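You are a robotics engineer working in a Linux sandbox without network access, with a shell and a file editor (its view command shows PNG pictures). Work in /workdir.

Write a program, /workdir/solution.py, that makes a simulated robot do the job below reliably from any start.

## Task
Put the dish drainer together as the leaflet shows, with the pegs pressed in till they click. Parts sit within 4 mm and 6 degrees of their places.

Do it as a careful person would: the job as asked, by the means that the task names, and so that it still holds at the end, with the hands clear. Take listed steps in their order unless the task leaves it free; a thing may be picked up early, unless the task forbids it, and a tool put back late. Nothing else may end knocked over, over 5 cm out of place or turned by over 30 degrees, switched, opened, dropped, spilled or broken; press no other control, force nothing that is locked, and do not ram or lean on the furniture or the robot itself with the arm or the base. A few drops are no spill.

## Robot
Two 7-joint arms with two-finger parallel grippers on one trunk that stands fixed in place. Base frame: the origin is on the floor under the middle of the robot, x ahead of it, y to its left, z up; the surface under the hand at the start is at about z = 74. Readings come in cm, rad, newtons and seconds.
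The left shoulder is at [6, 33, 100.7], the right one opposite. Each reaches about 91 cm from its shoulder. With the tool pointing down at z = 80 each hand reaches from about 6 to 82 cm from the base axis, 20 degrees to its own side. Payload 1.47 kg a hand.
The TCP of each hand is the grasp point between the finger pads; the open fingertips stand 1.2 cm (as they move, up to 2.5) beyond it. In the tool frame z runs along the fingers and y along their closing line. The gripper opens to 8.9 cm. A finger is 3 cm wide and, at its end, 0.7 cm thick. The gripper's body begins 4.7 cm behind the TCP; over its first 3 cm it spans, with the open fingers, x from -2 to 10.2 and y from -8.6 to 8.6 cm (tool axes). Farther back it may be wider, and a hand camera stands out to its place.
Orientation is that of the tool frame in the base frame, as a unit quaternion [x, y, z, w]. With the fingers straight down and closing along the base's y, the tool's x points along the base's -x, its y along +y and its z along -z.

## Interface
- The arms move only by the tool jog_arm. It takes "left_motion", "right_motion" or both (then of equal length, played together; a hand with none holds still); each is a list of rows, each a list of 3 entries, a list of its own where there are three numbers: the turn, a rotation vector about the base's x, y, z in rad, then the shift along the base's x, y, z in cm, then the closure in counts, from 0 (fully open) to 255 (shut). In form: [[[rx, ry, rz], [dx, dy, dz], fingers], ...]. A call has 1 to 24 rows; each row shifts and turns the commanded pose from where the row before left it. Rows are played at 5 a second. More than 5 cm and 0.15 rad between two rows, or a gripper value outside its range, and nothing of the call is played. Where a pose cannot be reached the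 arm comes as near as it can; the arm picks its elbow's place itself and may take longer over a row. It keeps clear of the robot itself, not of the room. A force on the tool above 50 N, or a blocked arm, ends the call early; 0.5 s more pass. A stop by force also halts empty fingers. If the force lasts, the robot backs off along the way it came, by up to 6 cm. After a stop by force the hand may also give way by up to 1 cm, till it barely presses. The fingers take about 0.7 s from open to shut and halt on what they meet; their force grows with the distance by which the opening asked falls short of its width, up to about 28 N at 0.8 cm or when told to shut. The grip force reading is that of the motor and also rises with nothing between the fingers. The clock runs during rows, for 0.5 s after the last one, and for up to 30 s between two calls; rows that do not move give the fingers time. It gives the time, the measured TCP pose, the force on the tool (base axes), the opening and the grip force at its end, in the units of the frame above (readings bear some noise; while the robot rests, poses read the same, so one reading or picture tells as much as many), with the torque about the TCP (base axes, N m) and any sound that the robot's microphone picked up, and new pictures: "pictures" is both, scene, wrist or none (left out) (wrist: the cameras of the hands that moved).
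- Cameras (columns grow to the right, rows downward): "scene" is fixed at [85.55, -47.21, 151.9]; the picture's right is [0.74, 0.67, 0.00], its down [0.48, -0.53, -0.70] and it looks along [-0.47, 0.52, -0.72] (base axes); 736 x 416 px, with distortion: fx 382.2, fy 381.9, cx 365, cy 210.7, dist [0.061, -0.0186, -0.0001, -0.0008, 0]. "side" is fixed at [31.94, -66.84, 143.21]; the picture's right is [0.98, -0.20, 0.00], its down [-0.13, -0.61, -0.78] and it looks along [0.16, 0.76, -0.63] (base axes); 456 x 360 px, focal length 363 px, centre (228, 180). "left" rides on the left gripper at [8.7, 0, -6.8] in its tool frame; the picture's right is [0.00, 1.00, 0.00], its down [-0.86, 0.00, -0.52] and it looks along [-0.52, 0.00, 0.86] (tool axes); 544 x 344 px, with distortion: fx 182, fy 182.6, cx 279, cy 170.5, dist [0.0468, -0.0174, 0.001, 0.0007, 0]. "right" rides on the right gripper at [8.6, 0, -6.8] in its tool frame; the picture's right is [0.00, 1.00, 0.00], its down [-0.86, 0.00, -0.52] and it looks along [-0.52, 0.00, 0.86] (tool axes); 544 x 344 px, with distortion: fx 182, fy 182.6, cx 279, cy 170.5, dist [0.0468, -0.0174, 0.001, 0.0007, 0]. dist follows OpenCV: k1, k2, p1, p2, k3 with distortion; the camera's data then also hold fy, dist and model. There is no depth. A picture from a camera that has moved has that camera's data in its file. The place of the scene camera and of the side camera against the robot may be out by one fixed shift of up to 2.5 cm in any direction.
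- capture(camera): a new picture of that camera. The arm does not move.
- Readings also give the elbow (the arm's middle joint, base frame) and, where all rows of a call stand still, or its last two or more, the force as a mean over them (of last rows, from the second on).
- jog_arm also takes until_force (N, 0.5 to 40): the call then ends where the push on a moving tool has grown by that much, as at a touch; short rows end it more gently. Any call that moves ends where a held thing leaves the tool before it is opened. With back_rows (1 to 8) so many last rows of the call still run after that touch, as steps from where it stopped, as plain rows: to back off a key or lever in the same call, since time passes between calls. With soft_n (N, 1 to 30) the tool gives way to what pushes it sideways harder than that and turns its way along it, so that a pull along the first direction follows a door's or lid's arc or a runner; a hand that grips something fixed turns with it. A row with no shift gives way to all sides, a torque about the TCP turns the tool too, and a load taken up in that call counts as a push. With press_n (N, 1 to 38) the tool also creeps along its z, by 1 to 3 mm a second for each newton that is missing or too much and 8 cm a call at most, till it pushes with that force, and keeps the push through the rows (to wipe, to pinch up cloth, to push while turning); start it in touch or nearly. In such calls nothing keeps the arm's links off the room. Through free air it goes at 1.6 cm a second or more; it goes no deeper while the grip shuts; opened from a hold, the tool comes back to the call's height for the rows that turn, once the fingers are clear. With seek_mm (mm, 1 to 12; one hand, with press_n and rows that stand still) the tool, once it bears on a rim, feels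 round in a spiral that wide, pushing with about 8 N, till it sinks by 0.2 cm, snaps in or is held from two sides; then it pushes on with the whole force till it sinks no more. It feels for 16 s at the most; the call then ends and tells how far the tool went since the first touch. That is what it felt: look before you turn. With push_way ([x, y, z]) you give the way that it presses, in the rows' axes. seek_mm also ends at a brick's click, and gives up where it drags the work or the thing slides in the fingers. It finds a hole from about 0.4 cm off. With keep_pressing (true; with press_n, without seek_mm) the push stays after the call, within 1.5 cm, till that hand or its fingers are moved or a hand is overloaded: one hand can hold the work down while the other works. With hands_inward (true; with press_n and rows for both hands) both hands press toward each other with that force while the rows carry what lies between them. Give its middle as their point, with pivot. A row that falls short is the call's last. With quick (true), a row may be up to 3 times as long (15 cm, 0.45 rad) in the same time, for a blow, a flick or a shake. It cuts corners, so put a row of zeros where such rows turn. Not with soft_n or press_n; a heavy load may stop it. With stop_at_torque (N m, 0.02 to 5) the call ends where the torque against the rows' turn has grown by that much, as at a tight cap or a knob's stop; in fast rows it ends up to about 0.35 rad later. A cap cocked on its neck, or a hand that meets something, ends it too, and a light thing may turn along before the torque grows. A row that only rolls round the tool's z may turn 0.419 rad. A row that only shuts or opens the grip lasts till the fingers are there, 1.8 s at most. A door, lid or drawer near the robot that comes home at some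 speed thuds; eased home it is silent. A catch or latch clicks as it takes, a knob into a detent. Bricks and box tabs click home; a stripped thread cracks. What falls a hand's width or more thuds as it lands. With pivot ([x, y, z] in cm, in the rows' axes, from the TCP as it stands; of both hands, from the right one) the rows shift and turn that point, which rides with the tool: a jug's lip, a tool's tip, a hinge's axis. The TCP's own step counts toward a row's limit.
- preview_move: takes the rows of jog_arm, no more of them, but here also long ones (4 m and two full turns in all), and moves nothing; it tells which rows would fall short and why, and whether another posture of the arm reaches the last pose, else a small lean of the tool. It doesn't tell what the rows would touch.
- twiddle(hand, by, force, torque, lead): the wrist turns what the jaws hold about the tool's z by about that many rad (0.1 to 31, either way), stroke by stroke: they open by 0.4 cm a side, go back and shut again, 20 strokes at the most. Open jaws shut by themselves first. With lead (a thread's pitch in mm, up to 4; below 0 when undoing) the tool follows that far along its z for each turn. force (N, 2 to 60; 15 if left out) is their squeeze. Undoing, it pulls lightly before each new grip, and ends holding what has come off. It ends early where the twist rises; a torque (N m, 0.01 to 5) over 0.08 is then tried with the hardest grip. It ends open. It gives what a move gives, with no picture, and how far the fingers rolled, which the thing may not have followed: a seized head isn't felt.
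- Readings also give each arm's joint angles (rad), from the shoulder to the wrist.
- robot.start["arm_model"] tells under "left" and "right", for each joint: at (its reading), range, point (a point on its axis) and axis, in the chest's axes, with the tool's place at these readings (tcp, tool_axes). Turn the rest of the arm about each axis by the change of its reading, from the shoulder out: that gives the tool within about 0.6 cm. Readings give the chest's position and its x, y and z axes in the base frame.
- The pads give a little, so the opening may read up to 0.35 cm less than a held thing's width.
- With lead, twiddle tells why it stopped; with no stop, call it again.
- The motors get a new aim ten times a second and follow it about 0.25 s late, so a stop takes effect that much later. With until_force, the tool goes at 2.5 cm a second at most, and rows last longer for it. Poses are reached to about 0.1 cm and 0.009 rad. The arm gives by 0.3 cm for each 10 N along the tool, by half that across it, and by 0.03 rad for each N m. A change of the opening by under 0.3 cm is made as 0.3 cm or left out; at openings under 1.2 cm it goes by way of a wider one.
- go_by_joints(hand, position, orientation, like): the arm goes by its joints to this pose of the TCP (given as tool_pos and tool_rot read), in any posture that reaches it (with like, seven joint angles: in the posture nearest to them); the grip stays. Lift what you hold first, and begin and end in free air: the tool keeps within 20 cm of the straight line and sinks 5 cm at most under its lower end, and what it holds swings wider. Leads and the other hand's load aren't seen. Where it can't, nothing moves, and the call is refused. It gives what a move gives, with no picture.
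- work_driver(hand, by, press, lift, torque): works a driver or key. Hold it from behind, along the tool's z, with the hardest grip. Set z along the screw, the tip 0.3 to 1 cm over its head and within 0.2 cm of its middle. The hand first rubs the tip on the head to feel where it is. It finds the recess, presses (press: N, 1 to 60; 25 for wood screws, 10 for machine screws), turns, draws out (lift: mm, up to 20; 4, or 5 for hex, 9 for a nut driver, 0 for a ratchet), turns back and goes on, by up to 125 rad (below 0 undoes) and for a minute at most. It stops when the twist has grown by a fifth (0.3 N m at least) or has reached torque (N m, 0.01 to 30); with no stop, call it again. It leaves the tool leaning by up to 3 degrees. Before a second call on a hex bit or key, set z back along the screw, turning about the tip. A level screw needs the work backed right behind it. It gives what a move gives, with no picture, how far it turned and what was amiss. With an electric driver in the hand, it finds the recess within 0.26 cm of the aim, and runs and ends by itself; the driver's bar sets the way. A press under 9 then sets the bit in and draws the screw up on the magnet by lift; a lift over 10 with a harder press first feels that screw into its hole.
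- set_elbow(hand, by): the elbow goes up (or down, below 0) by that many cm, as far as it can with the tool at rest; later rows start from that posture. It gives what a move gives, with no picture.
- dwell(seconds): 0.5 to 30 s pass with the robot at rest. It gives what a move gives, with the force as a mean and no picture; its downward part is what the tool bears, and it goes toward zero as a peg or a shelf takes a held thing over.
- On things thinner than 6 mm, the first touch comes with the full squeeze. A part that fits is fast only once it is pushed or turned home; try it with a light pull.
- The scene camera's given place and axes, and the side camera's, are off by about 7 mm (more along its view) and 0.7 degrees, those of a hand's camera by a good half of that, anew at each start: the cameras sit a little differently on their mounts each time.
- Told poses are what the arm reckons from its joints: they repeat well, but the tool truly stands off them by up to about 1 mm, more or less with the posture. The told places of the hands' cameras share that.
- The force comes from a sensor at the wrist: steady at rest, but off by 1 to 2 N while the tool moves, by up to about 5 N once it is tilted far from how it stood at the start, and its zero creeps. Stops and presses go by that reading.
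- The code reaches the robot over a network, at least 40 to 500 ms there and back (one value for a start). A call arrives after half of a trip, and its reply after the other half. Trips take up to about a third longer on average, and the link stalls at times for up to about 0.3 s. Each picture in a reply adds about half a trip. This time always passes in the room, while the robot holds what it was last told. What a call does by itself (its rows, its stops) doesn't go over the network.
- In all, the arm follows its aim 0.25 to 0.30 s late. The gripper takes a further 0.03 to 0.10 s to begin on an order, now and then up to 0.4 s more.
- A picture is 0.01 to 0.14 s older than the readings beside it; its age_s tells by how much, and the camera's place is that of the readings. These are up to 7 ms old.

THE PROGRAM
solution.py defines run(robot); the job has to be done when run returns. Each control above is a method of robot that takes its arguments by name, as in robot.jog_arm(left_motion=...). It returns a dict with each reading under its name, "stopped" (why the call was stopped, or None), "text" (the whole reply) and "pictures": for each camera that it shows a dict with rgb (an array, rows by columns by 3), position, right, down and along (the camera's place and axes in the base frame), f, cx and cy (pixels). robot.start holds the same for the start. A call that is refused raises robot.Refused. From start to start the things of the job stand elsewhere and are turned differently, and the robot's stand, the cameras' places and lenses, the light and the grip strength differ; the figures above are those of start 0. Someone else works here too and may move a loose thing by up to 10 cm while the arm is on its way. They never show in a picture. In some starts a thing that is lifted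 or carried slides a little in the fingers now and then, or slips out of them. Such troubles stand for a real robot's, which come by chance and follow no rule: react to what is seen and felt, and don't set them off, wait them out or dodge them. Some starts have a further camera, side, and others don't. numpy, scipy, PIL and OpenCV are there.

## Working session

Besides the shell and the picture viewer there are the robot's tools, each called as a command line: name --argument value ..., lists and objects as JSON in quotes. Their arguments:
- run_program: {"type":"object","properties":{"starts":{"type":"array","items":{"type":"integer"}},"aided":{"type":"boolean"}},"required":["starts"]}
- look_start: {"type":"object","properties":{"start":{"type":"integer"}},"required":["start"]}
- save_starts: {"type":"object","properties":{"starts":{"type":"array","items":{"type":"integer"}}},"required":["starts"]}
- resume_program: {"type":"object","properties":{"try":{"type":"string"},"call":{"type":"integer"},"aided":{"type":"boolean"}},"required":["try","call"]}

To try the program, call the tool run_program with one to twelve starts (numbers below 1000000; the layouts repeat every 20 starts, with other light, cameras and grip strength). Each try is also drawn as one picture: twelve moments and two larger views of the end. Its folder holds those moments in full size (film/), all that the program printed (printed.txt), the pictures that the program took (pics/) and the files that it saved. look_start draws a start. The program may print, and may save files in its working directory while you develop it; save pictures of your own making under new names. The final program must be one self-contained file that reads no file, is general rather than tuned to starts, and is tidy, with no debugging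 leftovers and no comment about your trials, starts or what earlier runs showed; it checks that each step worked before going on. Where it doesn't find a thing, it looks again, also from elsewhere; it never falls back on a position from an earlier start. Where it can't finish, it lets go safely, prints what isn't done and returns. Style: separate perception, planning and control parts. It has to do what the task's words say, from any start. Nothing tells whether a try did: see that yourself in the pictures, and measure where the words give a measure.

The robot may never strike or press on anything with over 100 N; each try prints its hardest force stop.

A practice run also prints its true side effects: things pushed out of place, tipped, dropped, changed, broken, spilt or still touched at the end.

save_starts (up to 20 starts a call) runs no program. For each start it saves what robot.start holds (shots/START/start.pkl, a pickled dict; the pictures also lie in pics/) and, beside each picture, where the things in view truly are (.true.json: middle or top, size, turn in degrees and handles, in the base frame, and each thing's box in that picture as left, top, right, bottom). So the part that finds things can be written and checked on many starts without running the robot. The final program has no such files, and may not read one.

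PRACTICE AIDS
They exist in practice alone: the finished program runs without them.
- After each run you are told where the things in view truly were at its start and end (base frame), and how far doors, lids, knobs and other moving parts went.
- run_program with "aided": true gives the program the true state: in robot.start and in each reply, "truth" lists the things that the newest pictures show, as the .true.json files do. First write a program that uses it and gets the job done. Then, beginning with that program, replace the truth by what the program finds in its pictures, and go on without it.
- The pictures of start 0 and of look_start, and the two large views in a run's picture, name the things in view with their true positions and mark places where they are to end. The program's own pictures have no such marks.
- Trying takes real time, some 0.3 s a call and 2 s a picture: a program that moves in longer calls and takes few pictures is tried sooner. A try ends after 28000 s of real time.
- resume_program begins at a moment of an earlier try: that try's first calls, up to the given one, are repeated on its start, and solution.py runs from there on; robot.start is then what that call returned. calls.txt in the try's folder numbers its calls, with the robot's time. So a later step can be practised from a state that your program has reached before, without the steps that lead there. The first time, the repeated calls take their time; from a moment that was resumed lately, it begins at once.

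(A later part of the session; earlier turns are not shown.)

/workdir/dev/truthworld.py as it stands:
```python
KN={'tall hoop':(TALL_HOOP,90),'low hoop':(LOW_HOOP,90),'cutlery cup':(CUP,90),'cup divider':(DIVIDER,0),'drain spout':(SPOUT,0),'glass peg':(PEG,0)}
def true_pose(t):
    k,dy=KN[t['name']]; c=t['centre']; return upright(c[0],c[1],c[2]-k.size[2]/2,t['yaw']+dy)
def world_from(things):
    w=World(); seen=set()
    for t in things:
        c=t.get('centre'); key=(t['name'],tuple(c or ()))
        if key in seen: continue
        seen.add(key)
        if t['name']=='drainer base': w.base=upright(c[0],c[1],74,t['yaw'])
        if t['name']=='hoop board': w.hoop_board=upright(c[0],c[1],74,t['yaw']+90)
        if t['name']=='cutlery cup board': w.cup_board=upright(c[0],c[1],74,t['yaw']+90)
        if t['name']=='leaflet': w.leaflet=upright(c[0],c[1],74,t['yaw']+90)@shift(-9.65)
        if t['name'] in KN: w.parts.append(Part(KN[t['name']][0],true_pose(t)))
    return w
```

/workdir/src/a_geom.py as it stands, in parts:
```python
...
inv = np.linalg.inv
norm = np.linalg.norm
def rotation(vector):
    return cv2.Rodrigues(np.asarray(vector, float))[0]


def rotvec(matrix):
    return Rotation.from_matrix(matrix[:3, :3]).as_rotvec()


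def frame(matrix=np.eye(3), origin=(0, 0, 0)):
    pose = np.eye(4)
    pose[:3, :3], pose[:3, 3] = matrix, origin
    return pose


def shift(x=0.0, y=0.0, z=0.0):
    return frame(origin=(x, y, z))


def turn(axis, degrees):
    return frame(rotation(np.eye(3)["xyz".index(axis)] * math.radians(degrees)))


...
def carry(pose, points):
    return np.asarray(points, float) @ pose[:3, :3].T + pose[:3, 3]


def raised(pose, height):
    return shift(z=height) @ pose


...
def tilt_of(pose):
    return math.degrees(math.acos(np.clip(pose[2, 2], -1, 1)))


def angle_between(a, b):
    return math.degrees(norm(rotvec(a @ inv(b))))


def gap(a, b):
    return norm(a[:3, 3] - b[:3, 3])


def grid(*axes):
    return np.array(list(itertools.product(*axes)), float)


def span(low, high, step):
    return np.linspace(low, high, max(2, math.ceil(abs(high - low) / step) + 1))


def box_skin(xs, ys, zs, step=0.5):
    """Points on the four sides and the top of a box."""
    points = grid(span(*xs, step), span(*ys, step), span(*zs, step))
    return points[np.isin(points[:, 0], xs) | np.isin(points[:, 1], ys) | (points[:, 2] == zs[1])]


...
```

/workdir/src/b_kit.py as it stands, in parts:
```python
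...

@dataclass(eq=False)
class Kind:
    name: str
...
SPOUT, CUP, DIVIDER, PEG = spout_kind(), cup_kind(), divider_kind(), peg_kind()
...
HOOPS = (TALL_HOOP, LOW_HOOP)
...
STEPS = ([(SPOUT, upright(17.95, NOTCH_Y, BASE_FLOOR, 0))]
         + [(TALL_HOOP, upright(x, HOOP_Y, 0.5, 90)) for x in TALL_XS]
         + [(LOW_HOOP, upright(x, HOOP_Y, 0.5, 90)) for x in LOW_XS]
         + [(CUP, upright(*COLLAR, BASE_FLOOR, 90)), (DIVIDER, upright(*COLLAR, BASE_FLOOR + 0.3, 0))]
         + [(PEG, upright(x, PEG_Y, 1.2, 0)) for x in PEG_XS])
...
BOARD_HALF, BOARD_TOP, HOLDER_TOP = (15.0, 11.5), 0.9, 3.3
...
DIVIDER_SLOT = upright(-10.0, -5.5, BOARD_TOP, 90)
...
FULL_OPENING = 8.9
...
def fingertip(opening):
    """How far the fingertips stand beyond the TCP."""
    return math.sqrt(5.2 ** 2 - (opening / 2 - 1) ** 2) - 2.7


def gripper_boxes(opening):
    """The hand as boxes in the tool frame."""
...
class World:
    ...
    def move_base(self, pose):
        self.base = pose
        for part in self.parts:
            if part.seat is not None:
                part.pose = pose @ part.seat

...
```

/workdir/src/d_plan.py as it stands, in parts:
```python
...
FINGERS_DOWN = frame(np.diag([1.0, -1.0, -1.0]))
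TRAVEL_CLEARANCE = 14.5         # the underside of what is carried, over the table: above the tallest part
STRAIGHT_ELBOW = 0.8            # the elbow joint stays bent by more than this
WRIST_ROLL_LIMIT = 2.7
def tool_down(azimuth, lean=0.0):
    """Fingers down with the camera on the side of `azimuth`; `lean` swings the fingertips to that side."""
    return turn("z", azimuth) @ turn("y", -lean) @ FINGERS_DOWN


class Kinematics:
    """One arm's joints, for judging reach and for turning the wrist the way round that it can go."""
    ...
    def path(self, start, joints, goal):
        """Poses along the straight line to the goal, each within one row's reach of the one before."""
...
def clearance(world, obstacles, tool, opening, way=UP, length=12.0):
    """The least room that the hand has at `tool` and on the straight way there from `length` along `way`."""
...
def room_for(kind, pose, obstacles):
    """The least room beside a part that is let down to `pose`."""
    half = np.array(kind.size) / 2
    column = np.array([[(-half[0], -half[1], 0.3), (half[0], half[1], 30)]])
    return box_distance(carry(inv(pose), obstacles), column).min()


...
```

```bash
cd /workdir; python3 - <<'E'
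s=open('src/d_plan.py').read()
i=s.index('@dataclass\nclass Grasp')
s=s[:i].replace("TRAVEL_CLEARANCE = 14.5         # the underside of what is carried, over the table: above the tallest part\n","")+'''class Terrain:
    """A height map of the table and of what stands on it, widened by a margin, for moves through the air."""
    ORIGIN, SHAPE = np.array([-10.0, -110.0]), (140, 220)

    def __init__(self, world, but=(), margin=3):
        points = world.obstacles(but)
        heights = np.full(self.SHAPE, world.table + BOARD_TOP)
        np.maximum.at(heights, self.cells(points), points[:, 2])
        self.heights = ndimage.maximum_filter(heights, size=2 * margin + 1)

    def cells(self, points):
        return tuple(np.clip(np.rint(points[:, :2] - self.ORIGIN).astype(int), 0, np.array(self.SHAPE) - 1).T)

    def lift(self, tool, body, spare=1.5):
        """How much higher the tool has to be for `body` (points in the tool frame) to pass over everything."""
        points = carry(tool, body)
        return max(0.0, (self.heights[self.cells(points)] + spare - points[:, 2]).max())

    def hover(self, tool, body):
        return raised(tool, self.lift(tool, body))


def hand_body(opening, kind=None, part_in_tool=None):
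    """Points on the hand and on what it holds, in the tool frame."""
    body = np.concatenate([grid(*box.T) for box in gripper_boxes(opening)])
    return body if kind is None else np.r_[body, carry(part_in_tool, kind.cloud[::3])]


def route(arm, terrain, start, joints, goal, body):
    """Poses that lead from start to goal over the terrain; it rises and sinks straight at both ends."""
    level = [start] + arm.path(start, joints, goal)
    heights = np.array([pose[2, 3] + terrain.lift(pose, body) for pose in level])
    for k in range(1, len(level) - 1):
        heights[k] = max(heights[k], min(heights[:k].max(), heights[k + 1:].max()))
    corners = [start] + [raised(pose, z - pose[2, 3]) for pose, z in zip(level, heights)] + [goal]
    poses = []
    for a, b in zip(corners, corners[1:]):
        if gap(a, b) > 0.05 or angle_between(a, b) > 0.05:
            poses += straight(a, b)
    return poses


def straight(a, b, step=4.5):
    count = max(1, math.ceil(gap(a, b) / step), math.ceil(angle_between(a, b) / 8.2))
    swing = rotvec(b @ inv(a))
    return [frame(rotation(t * swing) @ a[:3, :3], a[:3, 3] + t * (b[:3, 3] - a[:3, 3]))
            for t in np.linspace(0, 1, count + 1)[1:]]


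@dataclass
class Hold:
    """A way to hold a part."""
    cost: float
    tool_in_part: np.ndarray
    width: float                # of the part between the pads
    way: np.ndarray             # along which the open hand comes and goes, in the part's frame
    release: float              # the opening that lets go


@dataclass
class Transfer:
    hand: str
    hold: Hold
    opening: float              # of the fingers on their way to the part
    target: np.ndarray
    cost: float


LEANS = (0, 10, -10, 20, -20, 30, -30, 38, -38)


def holds(kind, for_seat=True):
    """The ways to hold a part, best first. To be set aside only, the spout may also be held end to end."""
    styles = [(side, kind.width, kind.hold, 0.0) for side in (kind.turns if len(kind.turns) > 1 else (0, 180))]
    if kind is SPOUT:
        styles[0] = styles[0][:3] + (0.4,)
        if not for_seat:
            styles += [(side, kind.size[0], (0, 0, kind.hold[2]), 1.0) for side in (90, 270)]
    rolls = (20, -20) if kind in HOOPS else (0,)
    found = []
    for (side, width, point, extra), roll, lean, (rank, depth) in itertools.product(styles, rolls, LEANS, enumerate(kind.depths)):
        tool = shift(*point) @ turn("x", roll) @ tool_down(side, lean) @ shift(z=depth - fingertip(width))
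        found.append(Hold((lean / 20) ** 2 + 0.3 * rank + extra, tool, width, turn("x", roll)[:3, 2], width + 1.2))
    return sorted(found, key=lambda hold: hold.cost)


class Planner:
    """Chooses hands, holds and places for the parts."""

    def __init__(self, world, arms):
        self.world, self.arms = world, arms

    def strain(self, arm, terrain, kind, pose, hold):
        tool = pose @ hold.tool_in_part
        low = arm.strain(tool)
        if low == math.inf:
            return low
        return low + arm.strain(terrain.hover(tool, hand_body(hold.width, kind, inv(hold.tool_in_part))))

    def pick(self, arm, terrain, obstacles, part, hold):
        """(cost, opening) for taking the part so; the cost is infinite where that can't be done."""
        tool, way = part.pose @ hold.tool_in_part, part.pose[:3, :3] @ hold.way
        if clearance(self.world, obstacles, tool, hold.width) >= 0.45:
            for spare in (2.4, 1.4):
                opening = min(FULL_OPENING, hold.width + spare)
                room = clearance(self.world, obstacles, tool, opening, way)
                if room >= 0.45:
                    return self.strain(arm, terrain, part.kind, part.pose, hold) + max(0, 1 - room), opening
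        return math.inf, None

    def place(self, arm, terrain, obstacles, kind, target, hold):
        tool = target @ hold.tool_in_part
        room = min(clearance(self.world, obstacles, tool, hold.release, target[:3, :3] @ hold.way),
                   clearance(self.world, obstacles, tool, hold.width))
        return self.strain(arm, terrain, kind, target, hold) + max(0, 0.8 - room) if room >= 0.3 else math.inf

    def transfer(self, part, targets, for_seat=True, ignore=()):
        """The best Transfer of the part to one of the target poses, or None."""
        world, best = self.world, None
        obstacles, terrain = world.obstacles([part, *ignore]), Terrain(world, [part, *ignore])
        loose = [other for other in world.parts if other.seat is None and other is not part and other not in ignore]
        targets = [target for target in targets
                   if all(room_for(part.kind, target, carry(other.pose, other.kind.cloud)) > 0.8 for other in loose)]
        for hold, (hand, arm) in itertools.product(holds(part.kind, for_seat) if targets else (), self.arms.items()):
            if best and hold.cost >= best.cost:
                break
            far = norm(part.pose[:2, 3] - arm.shoulder[:2]) / 30
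            if far > 2.8:
                continue
            cost, opening = self.pick(arm, terrain, obstacles, part, hold)
            cost += hold.cost + 0.3 * (arm.shoulder[1] * part.pose[1, 3] < 0)
            for target in targets if cost < (best.cost if best else math.inf) else ():
                total = cost + self.place(arm, terrain, obstacles, part.kind, target, hold)
                if total < (best.cost if best else math.inf):
                    best = Transfer(hand, hold, opening, target, total)
        return best

    def to_seat(self, part, seat, ignore=()):
        targets = [self.world.base @ seat @ turn("z", angle) for angle in part.kind.turns]
        return self.transfer(part, targets, ignore=ignore)

    def free_spots(self, part):
        """Poses on the cup board where the part would stand free, the roomiest first."""
        world = self.world
        obstacles = np.r_[world.obstacles([part]), carry(world.base @ STEPS[0][1], box_skin((-3, 9), (-7, 7), (0, 9), 1.5))]
        obstacles = obstacles[obstacles[:, 2] > world.table + BOARD_TOP + 0.3]
        reach = norm(part.kind.size[:2]) / 2
        spots = []
        for x, y in grid(span(-BOARD_HALF[0] + reach, BOARD_HALF[0] - reach, 2), span(-BOARD_HALF[1] + reach, BOARD_HALF[1] - reach, 2)):
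            pose = world.cup_board @ shift(x, y, BOARD_TOP)
            spots.append((norm(obstacles[:, :2] - pose[:2, 3], axis=1).min() - reach, pose))
        return [pose for room, pose in sorted(spots, key=lambda spot: -spot[0]) if room > 1.0]

    def aside(self, part, then):
        """A Transfer of the part to a free spot, after which the plan `then()` can be made."""
        old = part.pose
        for spot in self.free_spots(part)[:12:3]:
            good = []
            for angle in range(0, 360, 45):
                part.pose = spot @ turn("z", angle)
                follow = then()
                if follow:
                    good.append((follow.cost, part.pose))
            part.pose = old
            good.sort(key=lambda entry: entry[0])
            for worst in (1.0, math.inf):
                plan = self.transfer(part, [pose for cost, pose in good if cost <= good[0][0] + worst], for_seat=False)
                if plan:
                    return plan
        return None

    def make_way(self, part, seat):
        """For a part that can't go straight to its seat: (part to set aside, its Transfer), or None."""
        movable = [other for other in self.world.parts if other.kind in (CUP, SPOUT) and other.seat is None]
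        for other in movable:
            if other is not part and self.to_seat(part, seat, ignore=[other]):
                plan = self.aside(other, lambda: self.to_seat(part, seat))
                if plan:
                    return other, plan
        if part in movable:
            for ignore in ([], [other for other in movable if other is not part]):
                plan = self.aside(part, lambda: self.to_seat(part, seat, ignore))
                if plan:
                    return part, plan
        return None


'''
open('src/d_plan.py','w').write(s)
E
cat > dev/t4.py <<'E'
import glob,json,pickle,time,sys
exec(''.join(open(f).read() for f in ['src/a_geom.py','src/b_kit.py','src/d_plan.py','dev/truthworld.py']))
np.set_printoptions(precision=2,suppress=True,linewidth=200)
for s in map(int,sys.argv[1:]):
    st=pickle.load(open(f'shots/{s}/start.pkl','rb'))
    w=world_from([t for f in glob.glob(f'shots/{s}/pics/*.true.json') for t in json.load(open(f))['things']])
    if w.cup_board is None: w.cup_board=[p for p in w.parts if p.kind is DIVIDER][0].pose@inv(DIVIDER_SLOT@turn('z',180))
    P=Planner(w,{h:Kinematics(st,h) for h in('left','right')}); out=[]; t0=time.time()
    for kind,seat in STEPS:
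        c=[p for p in w.parts if p.kind is kind and p.seat is None]
        if not c: out.append('--'); continue
        p=c[0]
        for k in range(3):
            g=P.to_seat(p,seat)
            if g: break
            r=P.make_way(p,seat)
            if not r: break
            out.append(f'[aside {r[0].kind.name} {r[1].hand[0]} w{r[1].hold.width} {r[1].cost:.1f} {(inv(w.cup_board)@r[1].target)[:2,3]}]'); r[0].pose=r[1].target
        if g is None: out.append(kind.name+':NONE')
        else: out.append(f"{kind.name[:3]}:{g.hand[0]}{180-tilt_of(g.hold.tool_in_part):.0f}/{g.cost:.1f}")
        p.seat=seat; w.move_base(w.base)
    print(s,' '.join(out),round(time.time()-t0,1))
E
python3 dev/t4.py 0 1 2 3 4 5 6 7 8 9
```

```text
0 spo:r0/1.7 tal:l20/0.0 tal:l20/0.0 tal:l20/0.0 tal:l20/0.0 low:l20/0.0 low:l20/0.0 cup:r0/0.0 div:r0/0.7 peg:r10/0.2 peg:r0/0.0 peg:r0/0.0 1.4
1 spo:r10/3.9 tal:l20/0.0 tal:l20/0.0 tal:l20/0.0 tal:l20/0.0 low:l36/3.5 low hoop:NONE cup:r20/1.8 divider:NONE peg:r0/0.0 peg:r0/0.0 peg:r0/0.0 5.1
2 spo:r10/0.9 tal:l20/0.0 tal:l20/0.0 tal:l20/0.0 tal:l20/0.0 low:l20/0.0 low:l22/0.2 cup:r10/1.1 div:r0/0.7 peg:r0/0.0 peg:r0/0.0 peg:r0/0.0 0.8
3 spo:r0/1.2 tal:l20/0.0 tal:l20/0.0 tal:l20/0.0 tal:l20/0.0 low:l20/0.0 low:l20/0.0 cup:r0/0.0 div:r0/0.7 peg:r0/0.0 peg:r0/0.0 peg:r0/0.0 0.7
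4 [aside spout r w3.4 1.3 [ 0.   -3.94]] spo:r10/0.9 tal:l20/0.0 tal:l20/0.0 tal:l20/0.0 tal:l20/0.0 low:l20/0.0 low:l20/0.0 cup:r0/0.0 div:r0/0.7 peg:r0/0.0 peg:r0/0.0 peg:r0/0.0 21.6
5 spo:r10/1.1 tal:l20/0.0 tal:l20/0.0 tal:l20/0.0 tal:l20/0.0 low:l20/0.0 low:l20/0.0 cup:r0/0.0 div:r0/0.7 peg:r0/0.0 peg:r0/0.0 peg:r0/0.0 0.8
6 spo:r10/1.3 tal:l20/0.0 tal:l20/0.0 tal:l20/0.0 tal:l20/0.0 low:r28/2.6 low:r22/1.5 cup:r0/0.0 div:r0/0.7 peg:r0/0.0 peg:r0/0.0 peg:r0/0.0 3.0
7 spo:r0/1.2 tal:l20/0.0 tal:l20/0.0 tal:l20/0.0 tal:l20/0.0 low:l20/0.2 low:l22/0.3 cup:r10/0.7 div:r0/0.7 peg:r10/0.2 peg:r0/0.1 peg:r0/0.0 2.0
8 [aside cup r w5.6 0.0 [-1.94  0.89]] spo:r0/0.1 tal:l20/0.0 tal:l20/0.0 tal:l20/0.0 tal:l20/0.0 low:l20/0.0 low:l20/0.0 cup:r0/0.0 div:r0/0.7 peg:r0/0.1 peg:r0/0.0 peg:r0/0.0 2.8
9 [aside spout r w5.4 1.6 [0.   7.89]] spo:r0/0.1 tal:l20/0.0 tal:l20/0.0 tal:l20/0.0 tal:l20/0.0 low:l20/0.0 low:l20/0.0 cup:r0/0.0 div:r0/0.7 peg:r0/0.0 peg:r0/0.0 peg:r0/0.0 3.4
```

```bash
cd /workdir; ls -la . src dev runs; wc -l src/* dev/*; cat src/a_geom.py
```

```text
.:
total 44
drwxr-xr-x  8 agent agent 4096 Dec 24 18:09 .
drwxr-xr-x 22 root  root  4096 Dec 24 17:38 ..
drwxr-xr-x  2 agent agent 4096 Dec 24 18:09 dev
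drwxr-xr-x  2 agent agent 4096 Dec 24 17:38 pics
drwxr-xr-x  6 agent agent 4096 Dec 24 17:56 runs
drwxr-xr-x 12 agent agent 4096 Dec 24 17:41 shots
-rw-r--r--  1 agent agent 6820 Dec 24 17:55 solution.py
drwxr-xr-x  2 agent agent 4096 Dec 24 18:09 src
drwxr-xr-x  3 agent agent 4096 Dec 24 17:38 start0
-rw-r--r--  1 agent agent  765 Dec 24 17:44 tr.py

dev:
total 48
drwxr-xr-x 2 agent agent 4096 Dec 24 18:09 .
drwxr-xr-x 8 agent agent 4096 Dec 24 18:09 ..
-rw-r--r-- 1 agent agent 2646 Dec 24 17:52 ba0.py
-rw-r--r-- 1 agent agent 5257 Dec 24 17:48 lib0.py
-rw-r--r-- 1 agent agent  907 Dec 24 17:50 mont.py
-rw-r--r-- 1 agent agent 1705 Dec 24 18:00 rect.py
-rw-r--r-- 1 agent agent 1856 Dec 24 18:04 t1.py
-rw-r--r-- 1 agent agent 1415 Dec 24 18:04 t2.py
-rw-r--r-- 1 agent agent 1393 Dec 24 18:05 t3.py
-rw-r--r-- 1 agent agent 1323 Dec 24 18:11 t4.py
-rw-r--r-- 1 agent agent  877 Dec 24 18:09 truthworld.py

runs:
total 24
drwxr-xr-x 6 agent agent 4096 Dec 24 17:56 .
drwxr-xr-x 8 agent agent 4096 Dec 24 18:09 ..
drwxr-xr-x 4 agent agent 4096 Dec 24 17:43 002_start0
drwxr-xr-x 4 agent agent 4096 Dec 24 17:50 003_start0
drwxr-xr-x 4 agent agent 4096 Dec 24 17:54 004_start0
drwxr-xr-x 4 agent agent 4096 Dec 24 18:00 005_start0

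src:
total 40
drwxr-xr-x 2 agent agent  4096 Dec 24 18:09 .
drwxr-xr-x 8 agent agent  4096 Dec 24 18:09 ..
-rw-r--r-- 1 agent agent  2704 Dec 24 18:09 a_geom.py
-rw-r--r-- 1 agent agent  9109 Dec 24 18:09 b_kit.py
-rw-r--r-- 1 agent agent 14295 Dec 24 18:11 d_plan.py
  103 src/a_geom.py
  184 src/b_kit.py
  288 src/d_plan.py
   44 dev/ba0.py
   98 dev/lib0.py
   14 dev/mont.py
   26 dev/rect.py
   25 dev/t1.py
   23 dev/t2.py
   16 dev/t3.py
   22 dev/t4.py
   15 dev/truthworld.py
  858 total
"""Assembles the dish drainer in the leaflet's order: spout, tall hoops, low hoops, cup, divider, pegs.

Sections: geometry, the kit and the gripper (models), perception, planning, control, the job.
Lengths are in cm. A pose is a 4 x 4 matrix in the robot's base frame.
"""
import itertools
import math
from dataclasses import dataclass, field

import cv2
import numpy as np
from scipy import ndimage
from scipy.optimize import least_squares
from scipy.spatial.transform import Rotation


# ======================================================================================== geometry

UP = np.array([0.0, 0.0, 1.0])
inv = np.linalg.inv
norm = np.linalg.norm


def rotation(vector):
    return cv2.Rodrigues(np.asarray(vector, float))[0]


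def rotvec(matrix):
    return Rotation.from_matrix(matrix[:3, :3]).as_rotvec()


def frame(matrix=np.eye(3), origin=(0, 0, 0)):
    pose = np.eye(4)
    pose[:3, :3], pose[:3, 3] = matrix, origin
    return pose


def shift(x=0.0, y=0.0, z=0.0):
    return frame(origin=(x, y, z))


def turn(axis, degrees):
    return frame(rotation(np.eye(3)["xyz".index(axis)] * math.radians(degrees)))


def upright(x, y, z, yaw):
    return shift(x, y, z) @ turn("z", yaw)


def nudge(six):
    """The small pose change given by a rotation vector and a shift."""
    return frame(rotation(six[:3]), six[3:])


def carry(pose, points):
    return np.asarray(points, float) @ pose[:3, :3].T + pose[:3, 3]


def raised(pose, height):
    return shift(z=height) @ pose


def yaw_of(pose):
    return math.degrees(math.atan2(pose[1, 0], pose[0, 0]))


def tilt_of(pose):
    return math.degrees(math.acos(np.clip(pose[2, 2], -1, 1)))


def angle_between(a, b):
    return math.degrees(norm(rotvec(a @ inv(b))))


def gap(a, b):
    return norm(a[:3, 3] - b[:3, 3])


def grid(*axes):
    return np.array(list(itertools.product(*axes)), float)


def span(low, high, step):
    return np.linspace(low, high, max(2, math.ceil(abs(high - low) / step) + 1))


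def box_skin(xs, ys, zs, step=0.5):
    """Points on the four sides and the top of a box."""
    points = grid(span(*xs, step), span(*ys, step), span(*zs, step))
    return points[np.isin(points[:, 0], xs) | np.isin(points[:, 1], ys) | (points[:, 2] == zs[1])]


def ring(radius, z, count=16):
    a = np.arange(count) * 2 * math.pi / count
    return np.c_[radius * np.cos(a), radius * np.sin(a), np.full(count, z)]


def box_distance(points, boxes):
    """Distance of each point from the nearest of some axis-aligned boxes (rows of low and high corner)."""
    outside = np.maximum(boxes[None, :, 0] - points[:, None], points[:, None] - boxes[None, :, 1])
    return norm(np.maximum(outside, 0), axis=2).min(axis=1)
```

```bash
cd /workdir; cat src/b_kit.py
```

```text
# ========================================================================= the kit and the gripper
# A part's frame has its origin in the middle of its underside, z up, and y the way the fingers close on it.

@dataclass(eq=False)
class Kind:
    name: str
    size: tuple                 # along x, y, z
    pieces: list                # convex pieces whose union gives the outline
    cloud: np.ndarray           # surface points, for clearance
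    width: float                # between the finger pads
    hold: tuple                 # the point that goes between the pads
    depths: tuple               # how far the fingertips may pass that point, best first
    turns: tuple                # turns about z that leave the part looking the same
    entry: float                # how far it sinks from first meeting its seat till it is home


WIRE_RADIUS = 0.3
HOOP_BEND = 2.0


def hoop_wire(half_span, height, step=0.5):
    """The centre line of a hoop, from one foot to the other."""
    top, bend = height - WIRE_RADIUS, HOOP_BEND
    leg = [(half_span, 0, z) for z in span(0, top - bend, step)[:-1]]
    arc = [(half_span - bend + bend * math.cos(a), 0, top - bend + bend * math.sin(a))
           for a in span(0, math.pi / 2, step / bend)[:-1]]
    half = np.array(leg + arc + [(x, 0, top) for x in span(half_span - bend, 0, step)])
    return np.r_[half, half[-2::-1] * (-1, 1, 1)]


def hoop_kind(name, half_span, height):
    wire = hoop_wire(half_span, height)
    cloud = np.concatenate([wire + (0, y, z) for y, z in ((WIRE_RADIUS, 0), (-WIRE_RADIUS, 0), (0, WIRE_RADIUS))])
    return Kind(name, (2 * (half_span + WIRE_RADIUS), 0.6, height), [wire], cloud, 0.6,
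                (0, 0, height - WIRE_RADIUS), (1.8, 1.4, 1.0), (0, 180), 2.3)


def prism(outline_xz, y_low, y_high):
    return np.array([(x, y, z) for x, z in outline_xz for y in (y_low, y_high)], float)


def spout_kind():
    wall = [(-2.7, 0), (2.7, 0), (2.7, 1.1), (0.0, 2.2), (-2.7, 2.2)]
    ear = [(-2.7, 0), (-2.4, 0), (-2.4, 2.2), (-2.7, 2.2)]
    pieces = [grid((-2.7, 2.7), (-1.7, 1.7), (0, 0.3)), prism(wall, 1.4, 1.7), prism(wall, -1.7, -1.4),
              prism(ear, 1.4, 2.4), prism(ear, -2.4, -1.4)]
    cloud = np.r_[box_skin((-2.7, 2.7), (-1.7, 1.7), (0, 2.2)), box_skin((-2.7, -2.4), (-2.4, 2.4), (0, 2.2))]
    return Kind("spout", (5.4, 4.8, 2.2), pieces, cloud, 3.4, (0.3, 0, 1.3), (1.0, 0.6, 0.2), (0,), 2.8)


def cup_kind():
    corner = 0.5
    outline = np.concatenate([ring(corner, 0)[np.arange(4 * k, 4 * k + 5) % 16] + (sx * (4.5 - corner), sy * (2.8 - corner), 0)
                              for k, (sx, sy) in enumerate(((1, 1), (-1, 1), (-1, -1), (1, -1)))])
    return Kind("cup", (9.0, 5.6, 9.5), [np.r_[outline, outline + 9.5 * UP]],
                box_skin((-4.5, 4.5), (-2.8, 2.8), (0, 9.5)), 5.6, (0, 0, 7.8), (1.6, 0.8), (0, 180), 2.0)


def divider_kind():
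    plate = [(-2.4, 0), (2.4, 0), (2.4, 9.0), (1.4, 9.6), (-1.4, 9.6), (-2.4, 9.0)]
    tab = [(-1.4, 9.0), (1.4, 9.0), (1.4, 10.7), (0.9, 11.2), (-0.9, 11.2), (-1.4, 10.7)]
    cloud = np.r_[box_skin((-2.4, 2.4), (-0.15, 0.15), (0, 9.0)), box_skin((-1.4, 1.4), (-0.15, 0.15), (9.0, 11.2))]
    return Kind("divider", (4.8, 0.3, 11.2), [prism(plate, -0.15, 0.15), prism(tab, -0.15, 0.15)], cloud, 0.3,
                (0, 0, 10.3), (1.3, 0.7, 0.3), (0, 180), 9.2)


def peg_kind():
    pieces = [np.r_[ring(0.3, 0), ring(0.4, 0.15), ring(0.4, 1.7)],
              np.r_[ring(0.95, 1.6), ring(0.95, 1.85), ring(0.65, 2.3)],
              np.r_[ring(0.66, 1.7), ring(0.6, 10.8), ring(0.45, 11.2), ring(0.2, 11.4)]]
    cloud = np.concatenate([ring(0.65, z, 6) for z in span(0, 11.4, 0.6)])
    return Kind("peg", (1.9, 1.9, 11.4), pieces, cloud, 1.25, (0, 0, 9.7), (1.4,), tuple(range(0, 360, 30)), 1.6)


SPOUT, CUP, DIVIDER, PEG = spout_kind(), cup_kind(), divider_kind(), peg_kind()
TALL_HOOP, LOW_HOOP = hoop_kind("tall hoop", 5.5, 9.8), hoop_kind("low hoop", 3.8, 6.4)
HOOPS = (TALL_HOOP, LOW_HOOP)

# The drainer's base: its x points to the end with the notch and the cup's collar.
BASE_HALF = (16.0, 10.5)
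BASE_FLOOR, BASE_RIM, COLLAR_TOP, BORE_TOP, SOCKET_TOP = 0.4, 3.2, 2.4, 2.6, 2.8
TALL_XS, LOW_XS, PEG_XS = (-13.5, -9.9, -6.3, -2.7), (0.9, 4.5), (-11.5, -3.0, 5.5)
HOOP_Y, PEG_Y, NOTCH_Y = 3.0, -7.47, -5.5
COLLAR = (11.2, 4.2)
BORES = np.r_[grid(TALL_XS, (HOOP_Y + 5.5, HOOP_Y - 5.5), (BORE_TOP,)),
              grid(LOW_XS, (HOOP_Y + 3.8, HOOP_Y - 3.8), (BORE_TOP,)), grid(PEG_XS, (PEG_Y,), (BORE_TOP,))]
BORE_RADII = np.array([0.36] * 12 + [0.46] * 3)

# The leaflet's steps: each part with its seat in the base's frame.
STEPS = ([(SPOUT, upright(17.95, NOTCH_Y, BASE_FLOOR, 0))]
         + [(TALL_HOOP, upright(x, HOOP_Y, 0.5, 90)) for x in TALL_XS]
         + [(LOW_HOOP, upright(x, HOOP_Y, 0.5, 90)) for x in LOW_XS]
         + [(CUP, upright(*COLLAR, BASE_FLOOR, 90)), (DIVIDER, upright(*COLLAR, BASE_FLOOR + 0.3, 0))]
         + [(PEG, upright(x, PEG_Y, 1.2, 0)) for x in PEG_XS])


def base_cloud():
    walls = box_skin((-BASE_HALF[0], BASE_HALF[0]), (-BASE_HALF[1], BASE_HALF[1]), (0, BASE_RIM), 0.6)
    walls = walls[(abs(walls[:, 0]) == BASE_HALF[0]) | (abs(walls[:, 1]) == BASE_HALF[1])]
    walls = walls[(walls[:, 0] < BASE_HALF[0]) | (abs(walls[:, 1] - NOTCH_Y) > 1.8)]
    sockets = np.concatenate([ring(0.9, SOCKET_TOP, 6) + (x, y, 0) for x, y, _ in BORES])
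    return np.r_[walls, sockets]


BASE_CLOUD = base_cloud()

# The two boards that the parts come on: x along the long side, pointing away from the robot.
BOARD_HALF, BOARD_TOP, HOLDER_TOP = (15.0, 11.5), 0.9, 3.3
HOOP_SLOTS = [upright(x, y, BOARD_TOP, 0) for x in (-7.6, 7.6) for y in (-7.5, 0, 7.5)]
DIVIDER_SLOT = upright(-10.0, -5.5, BOARD_TOP, 90)
PEG_HOLDERS = [upright(11.0, y, BOARD_TOP + 0.2, 0) for y in (8.0, 1.5, -5.0)]
HOOP_RAILS = np.concatenate([carry(slot, box_skin((-6.7, 6.7), (-0.9, 0.9), (0, 2.4), 0.7)) for slot in HOOP_SLOTS])
CUP_BOARD_HOLDERS = np.concatenate([carry(DIVIDER_SLOT, box_skin((-2.8, 2.8), (-0.7, 0.7), (0, 2.5)))]
                                   + [carry(holder, box_skin((-0.9, 0.9), (-0.9, 0.9), (0, 1.8))) for holder in PEG_HOLDERS])

# The leaflet leans back from its foot; x points away from the robot.
LEAFLET_CLOUD = np.array([(0.59 * s, y, 0.81 * s) for s in span(0, 33, 1.0) for y in span(-21.5, 21.5, 1.0)])

FULL_OPENING = 8.9
CAMERA_IN_TOOL = np.array([8.65, 0.0, -6.8])
CAMERA_LEAN = 31.0


def fingertip(opening):
    """How far the fingertips stand beyond the TCP."""
    return math.sqrt(5.2 ** 2 - (opening / 2 - 1) ** 2) - 2.7


def gripper_boxes(opening):
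    """The hand as boxes in the tool frame."""
    inner, tip = opening / 2, fingertip(opening)
    knee = np.array([inner + 1.4, tip - 4.6])
    corner = np.array([np.interp(opening, (0.7, 4.6, 8.9), values) for values in ((5.7, 7.3, 8.8), (-4.0, -5.3, -7.3))])
    side = [((-1.5, inner, tip - 1.0), (1.5, inner + 0.75, tip)), ((-1.5, inner, -5.0), (1.5, inner + 1.4, tip - 1.0))]
    for k in range(6):
        (y0, z0), y1 = knee + (corner - knee) * k / 6, knee[0] + (corner[0] - knee[0]) * (k + 1) / 6
        side.append(((-1.5, y0, -9.0), (1.5, y1, z0)))
    other = [((low[0], -high[1], low[2]), (high[0], -low[1], high[2])) for low, high in side]
    body = [((-2.4, -5.4, -8.0), (2.4, 5.4, -4.7)), ((-3.8, -5.4, -19.0), (3.8, 5.4, -8.0)),
            ((-6.2, -1.6, -13.3), (-3.0, 1.6, -7.6)), ((-5.5, -5.5, -32.0), (5.5, 5.5, -19.0)),
            ((3.5, -1.0, -13.2), (8.0, 1.0, -9.0)), ((7.0, -1.8, -10.7), (10.9, 1.8, -6.3))]
    return np.array(side + other + body)


@dataclass(eq=False)
class Part:
    kind: Kind
    pose: np.ndarray
    seat: np.ndarray = None     # its pose in the base's frame, once it is fitted
    in_holder: bool = False


@dataclass
class World:
    """What is known of the work table."""
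    table: float = 74.0
    base: np.ndarray = None
    hoop_board: np.ndarray = None
    cup_board: np.ndarray = None
    leaflet: np.ndarray = None
    parts: list = field(default_factory=list)

    def move_base(self, pose):
        self.base = pose
        for part in self.parts:
            if part.seat is not None:
                part.pose = pose @ part.seat

    def floor(self, points):
        """Height of the surface under each point."""
        height = np.full(len(points), self.table)
        for pose, half, top in ((self.hoop_board, BOARD_HALF, BOARD_TOP), (self.cup_board, BOARD_HALF, BOARD_TOP),
                                (self.base, BASE_HALF, BASE_FLOOR)):
            if pose is not None:
                height[np.all(abs(carry(inv(pose), points)[:, :2]) < half, axis=1)] = self.table + top
        return height

    def obstacles(self, but=(), with_base=True):
        things = [(self.hoop_board, HOOP_RAILS), (self.cup_board, CUP_BOARD_HOLDERS), (self.leaflet, LEAFLET_CLOUD),
                  (self.base if with_base else None, BASE_CLOUD)]
        things += [(part.pose, part.kind.cloud) for part in self.parts if part not in but]
        return np.concatenate([carry(pose, cloud) for pose, cloud in things if pose is not None] + [np.zeros((1, 3))])
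```

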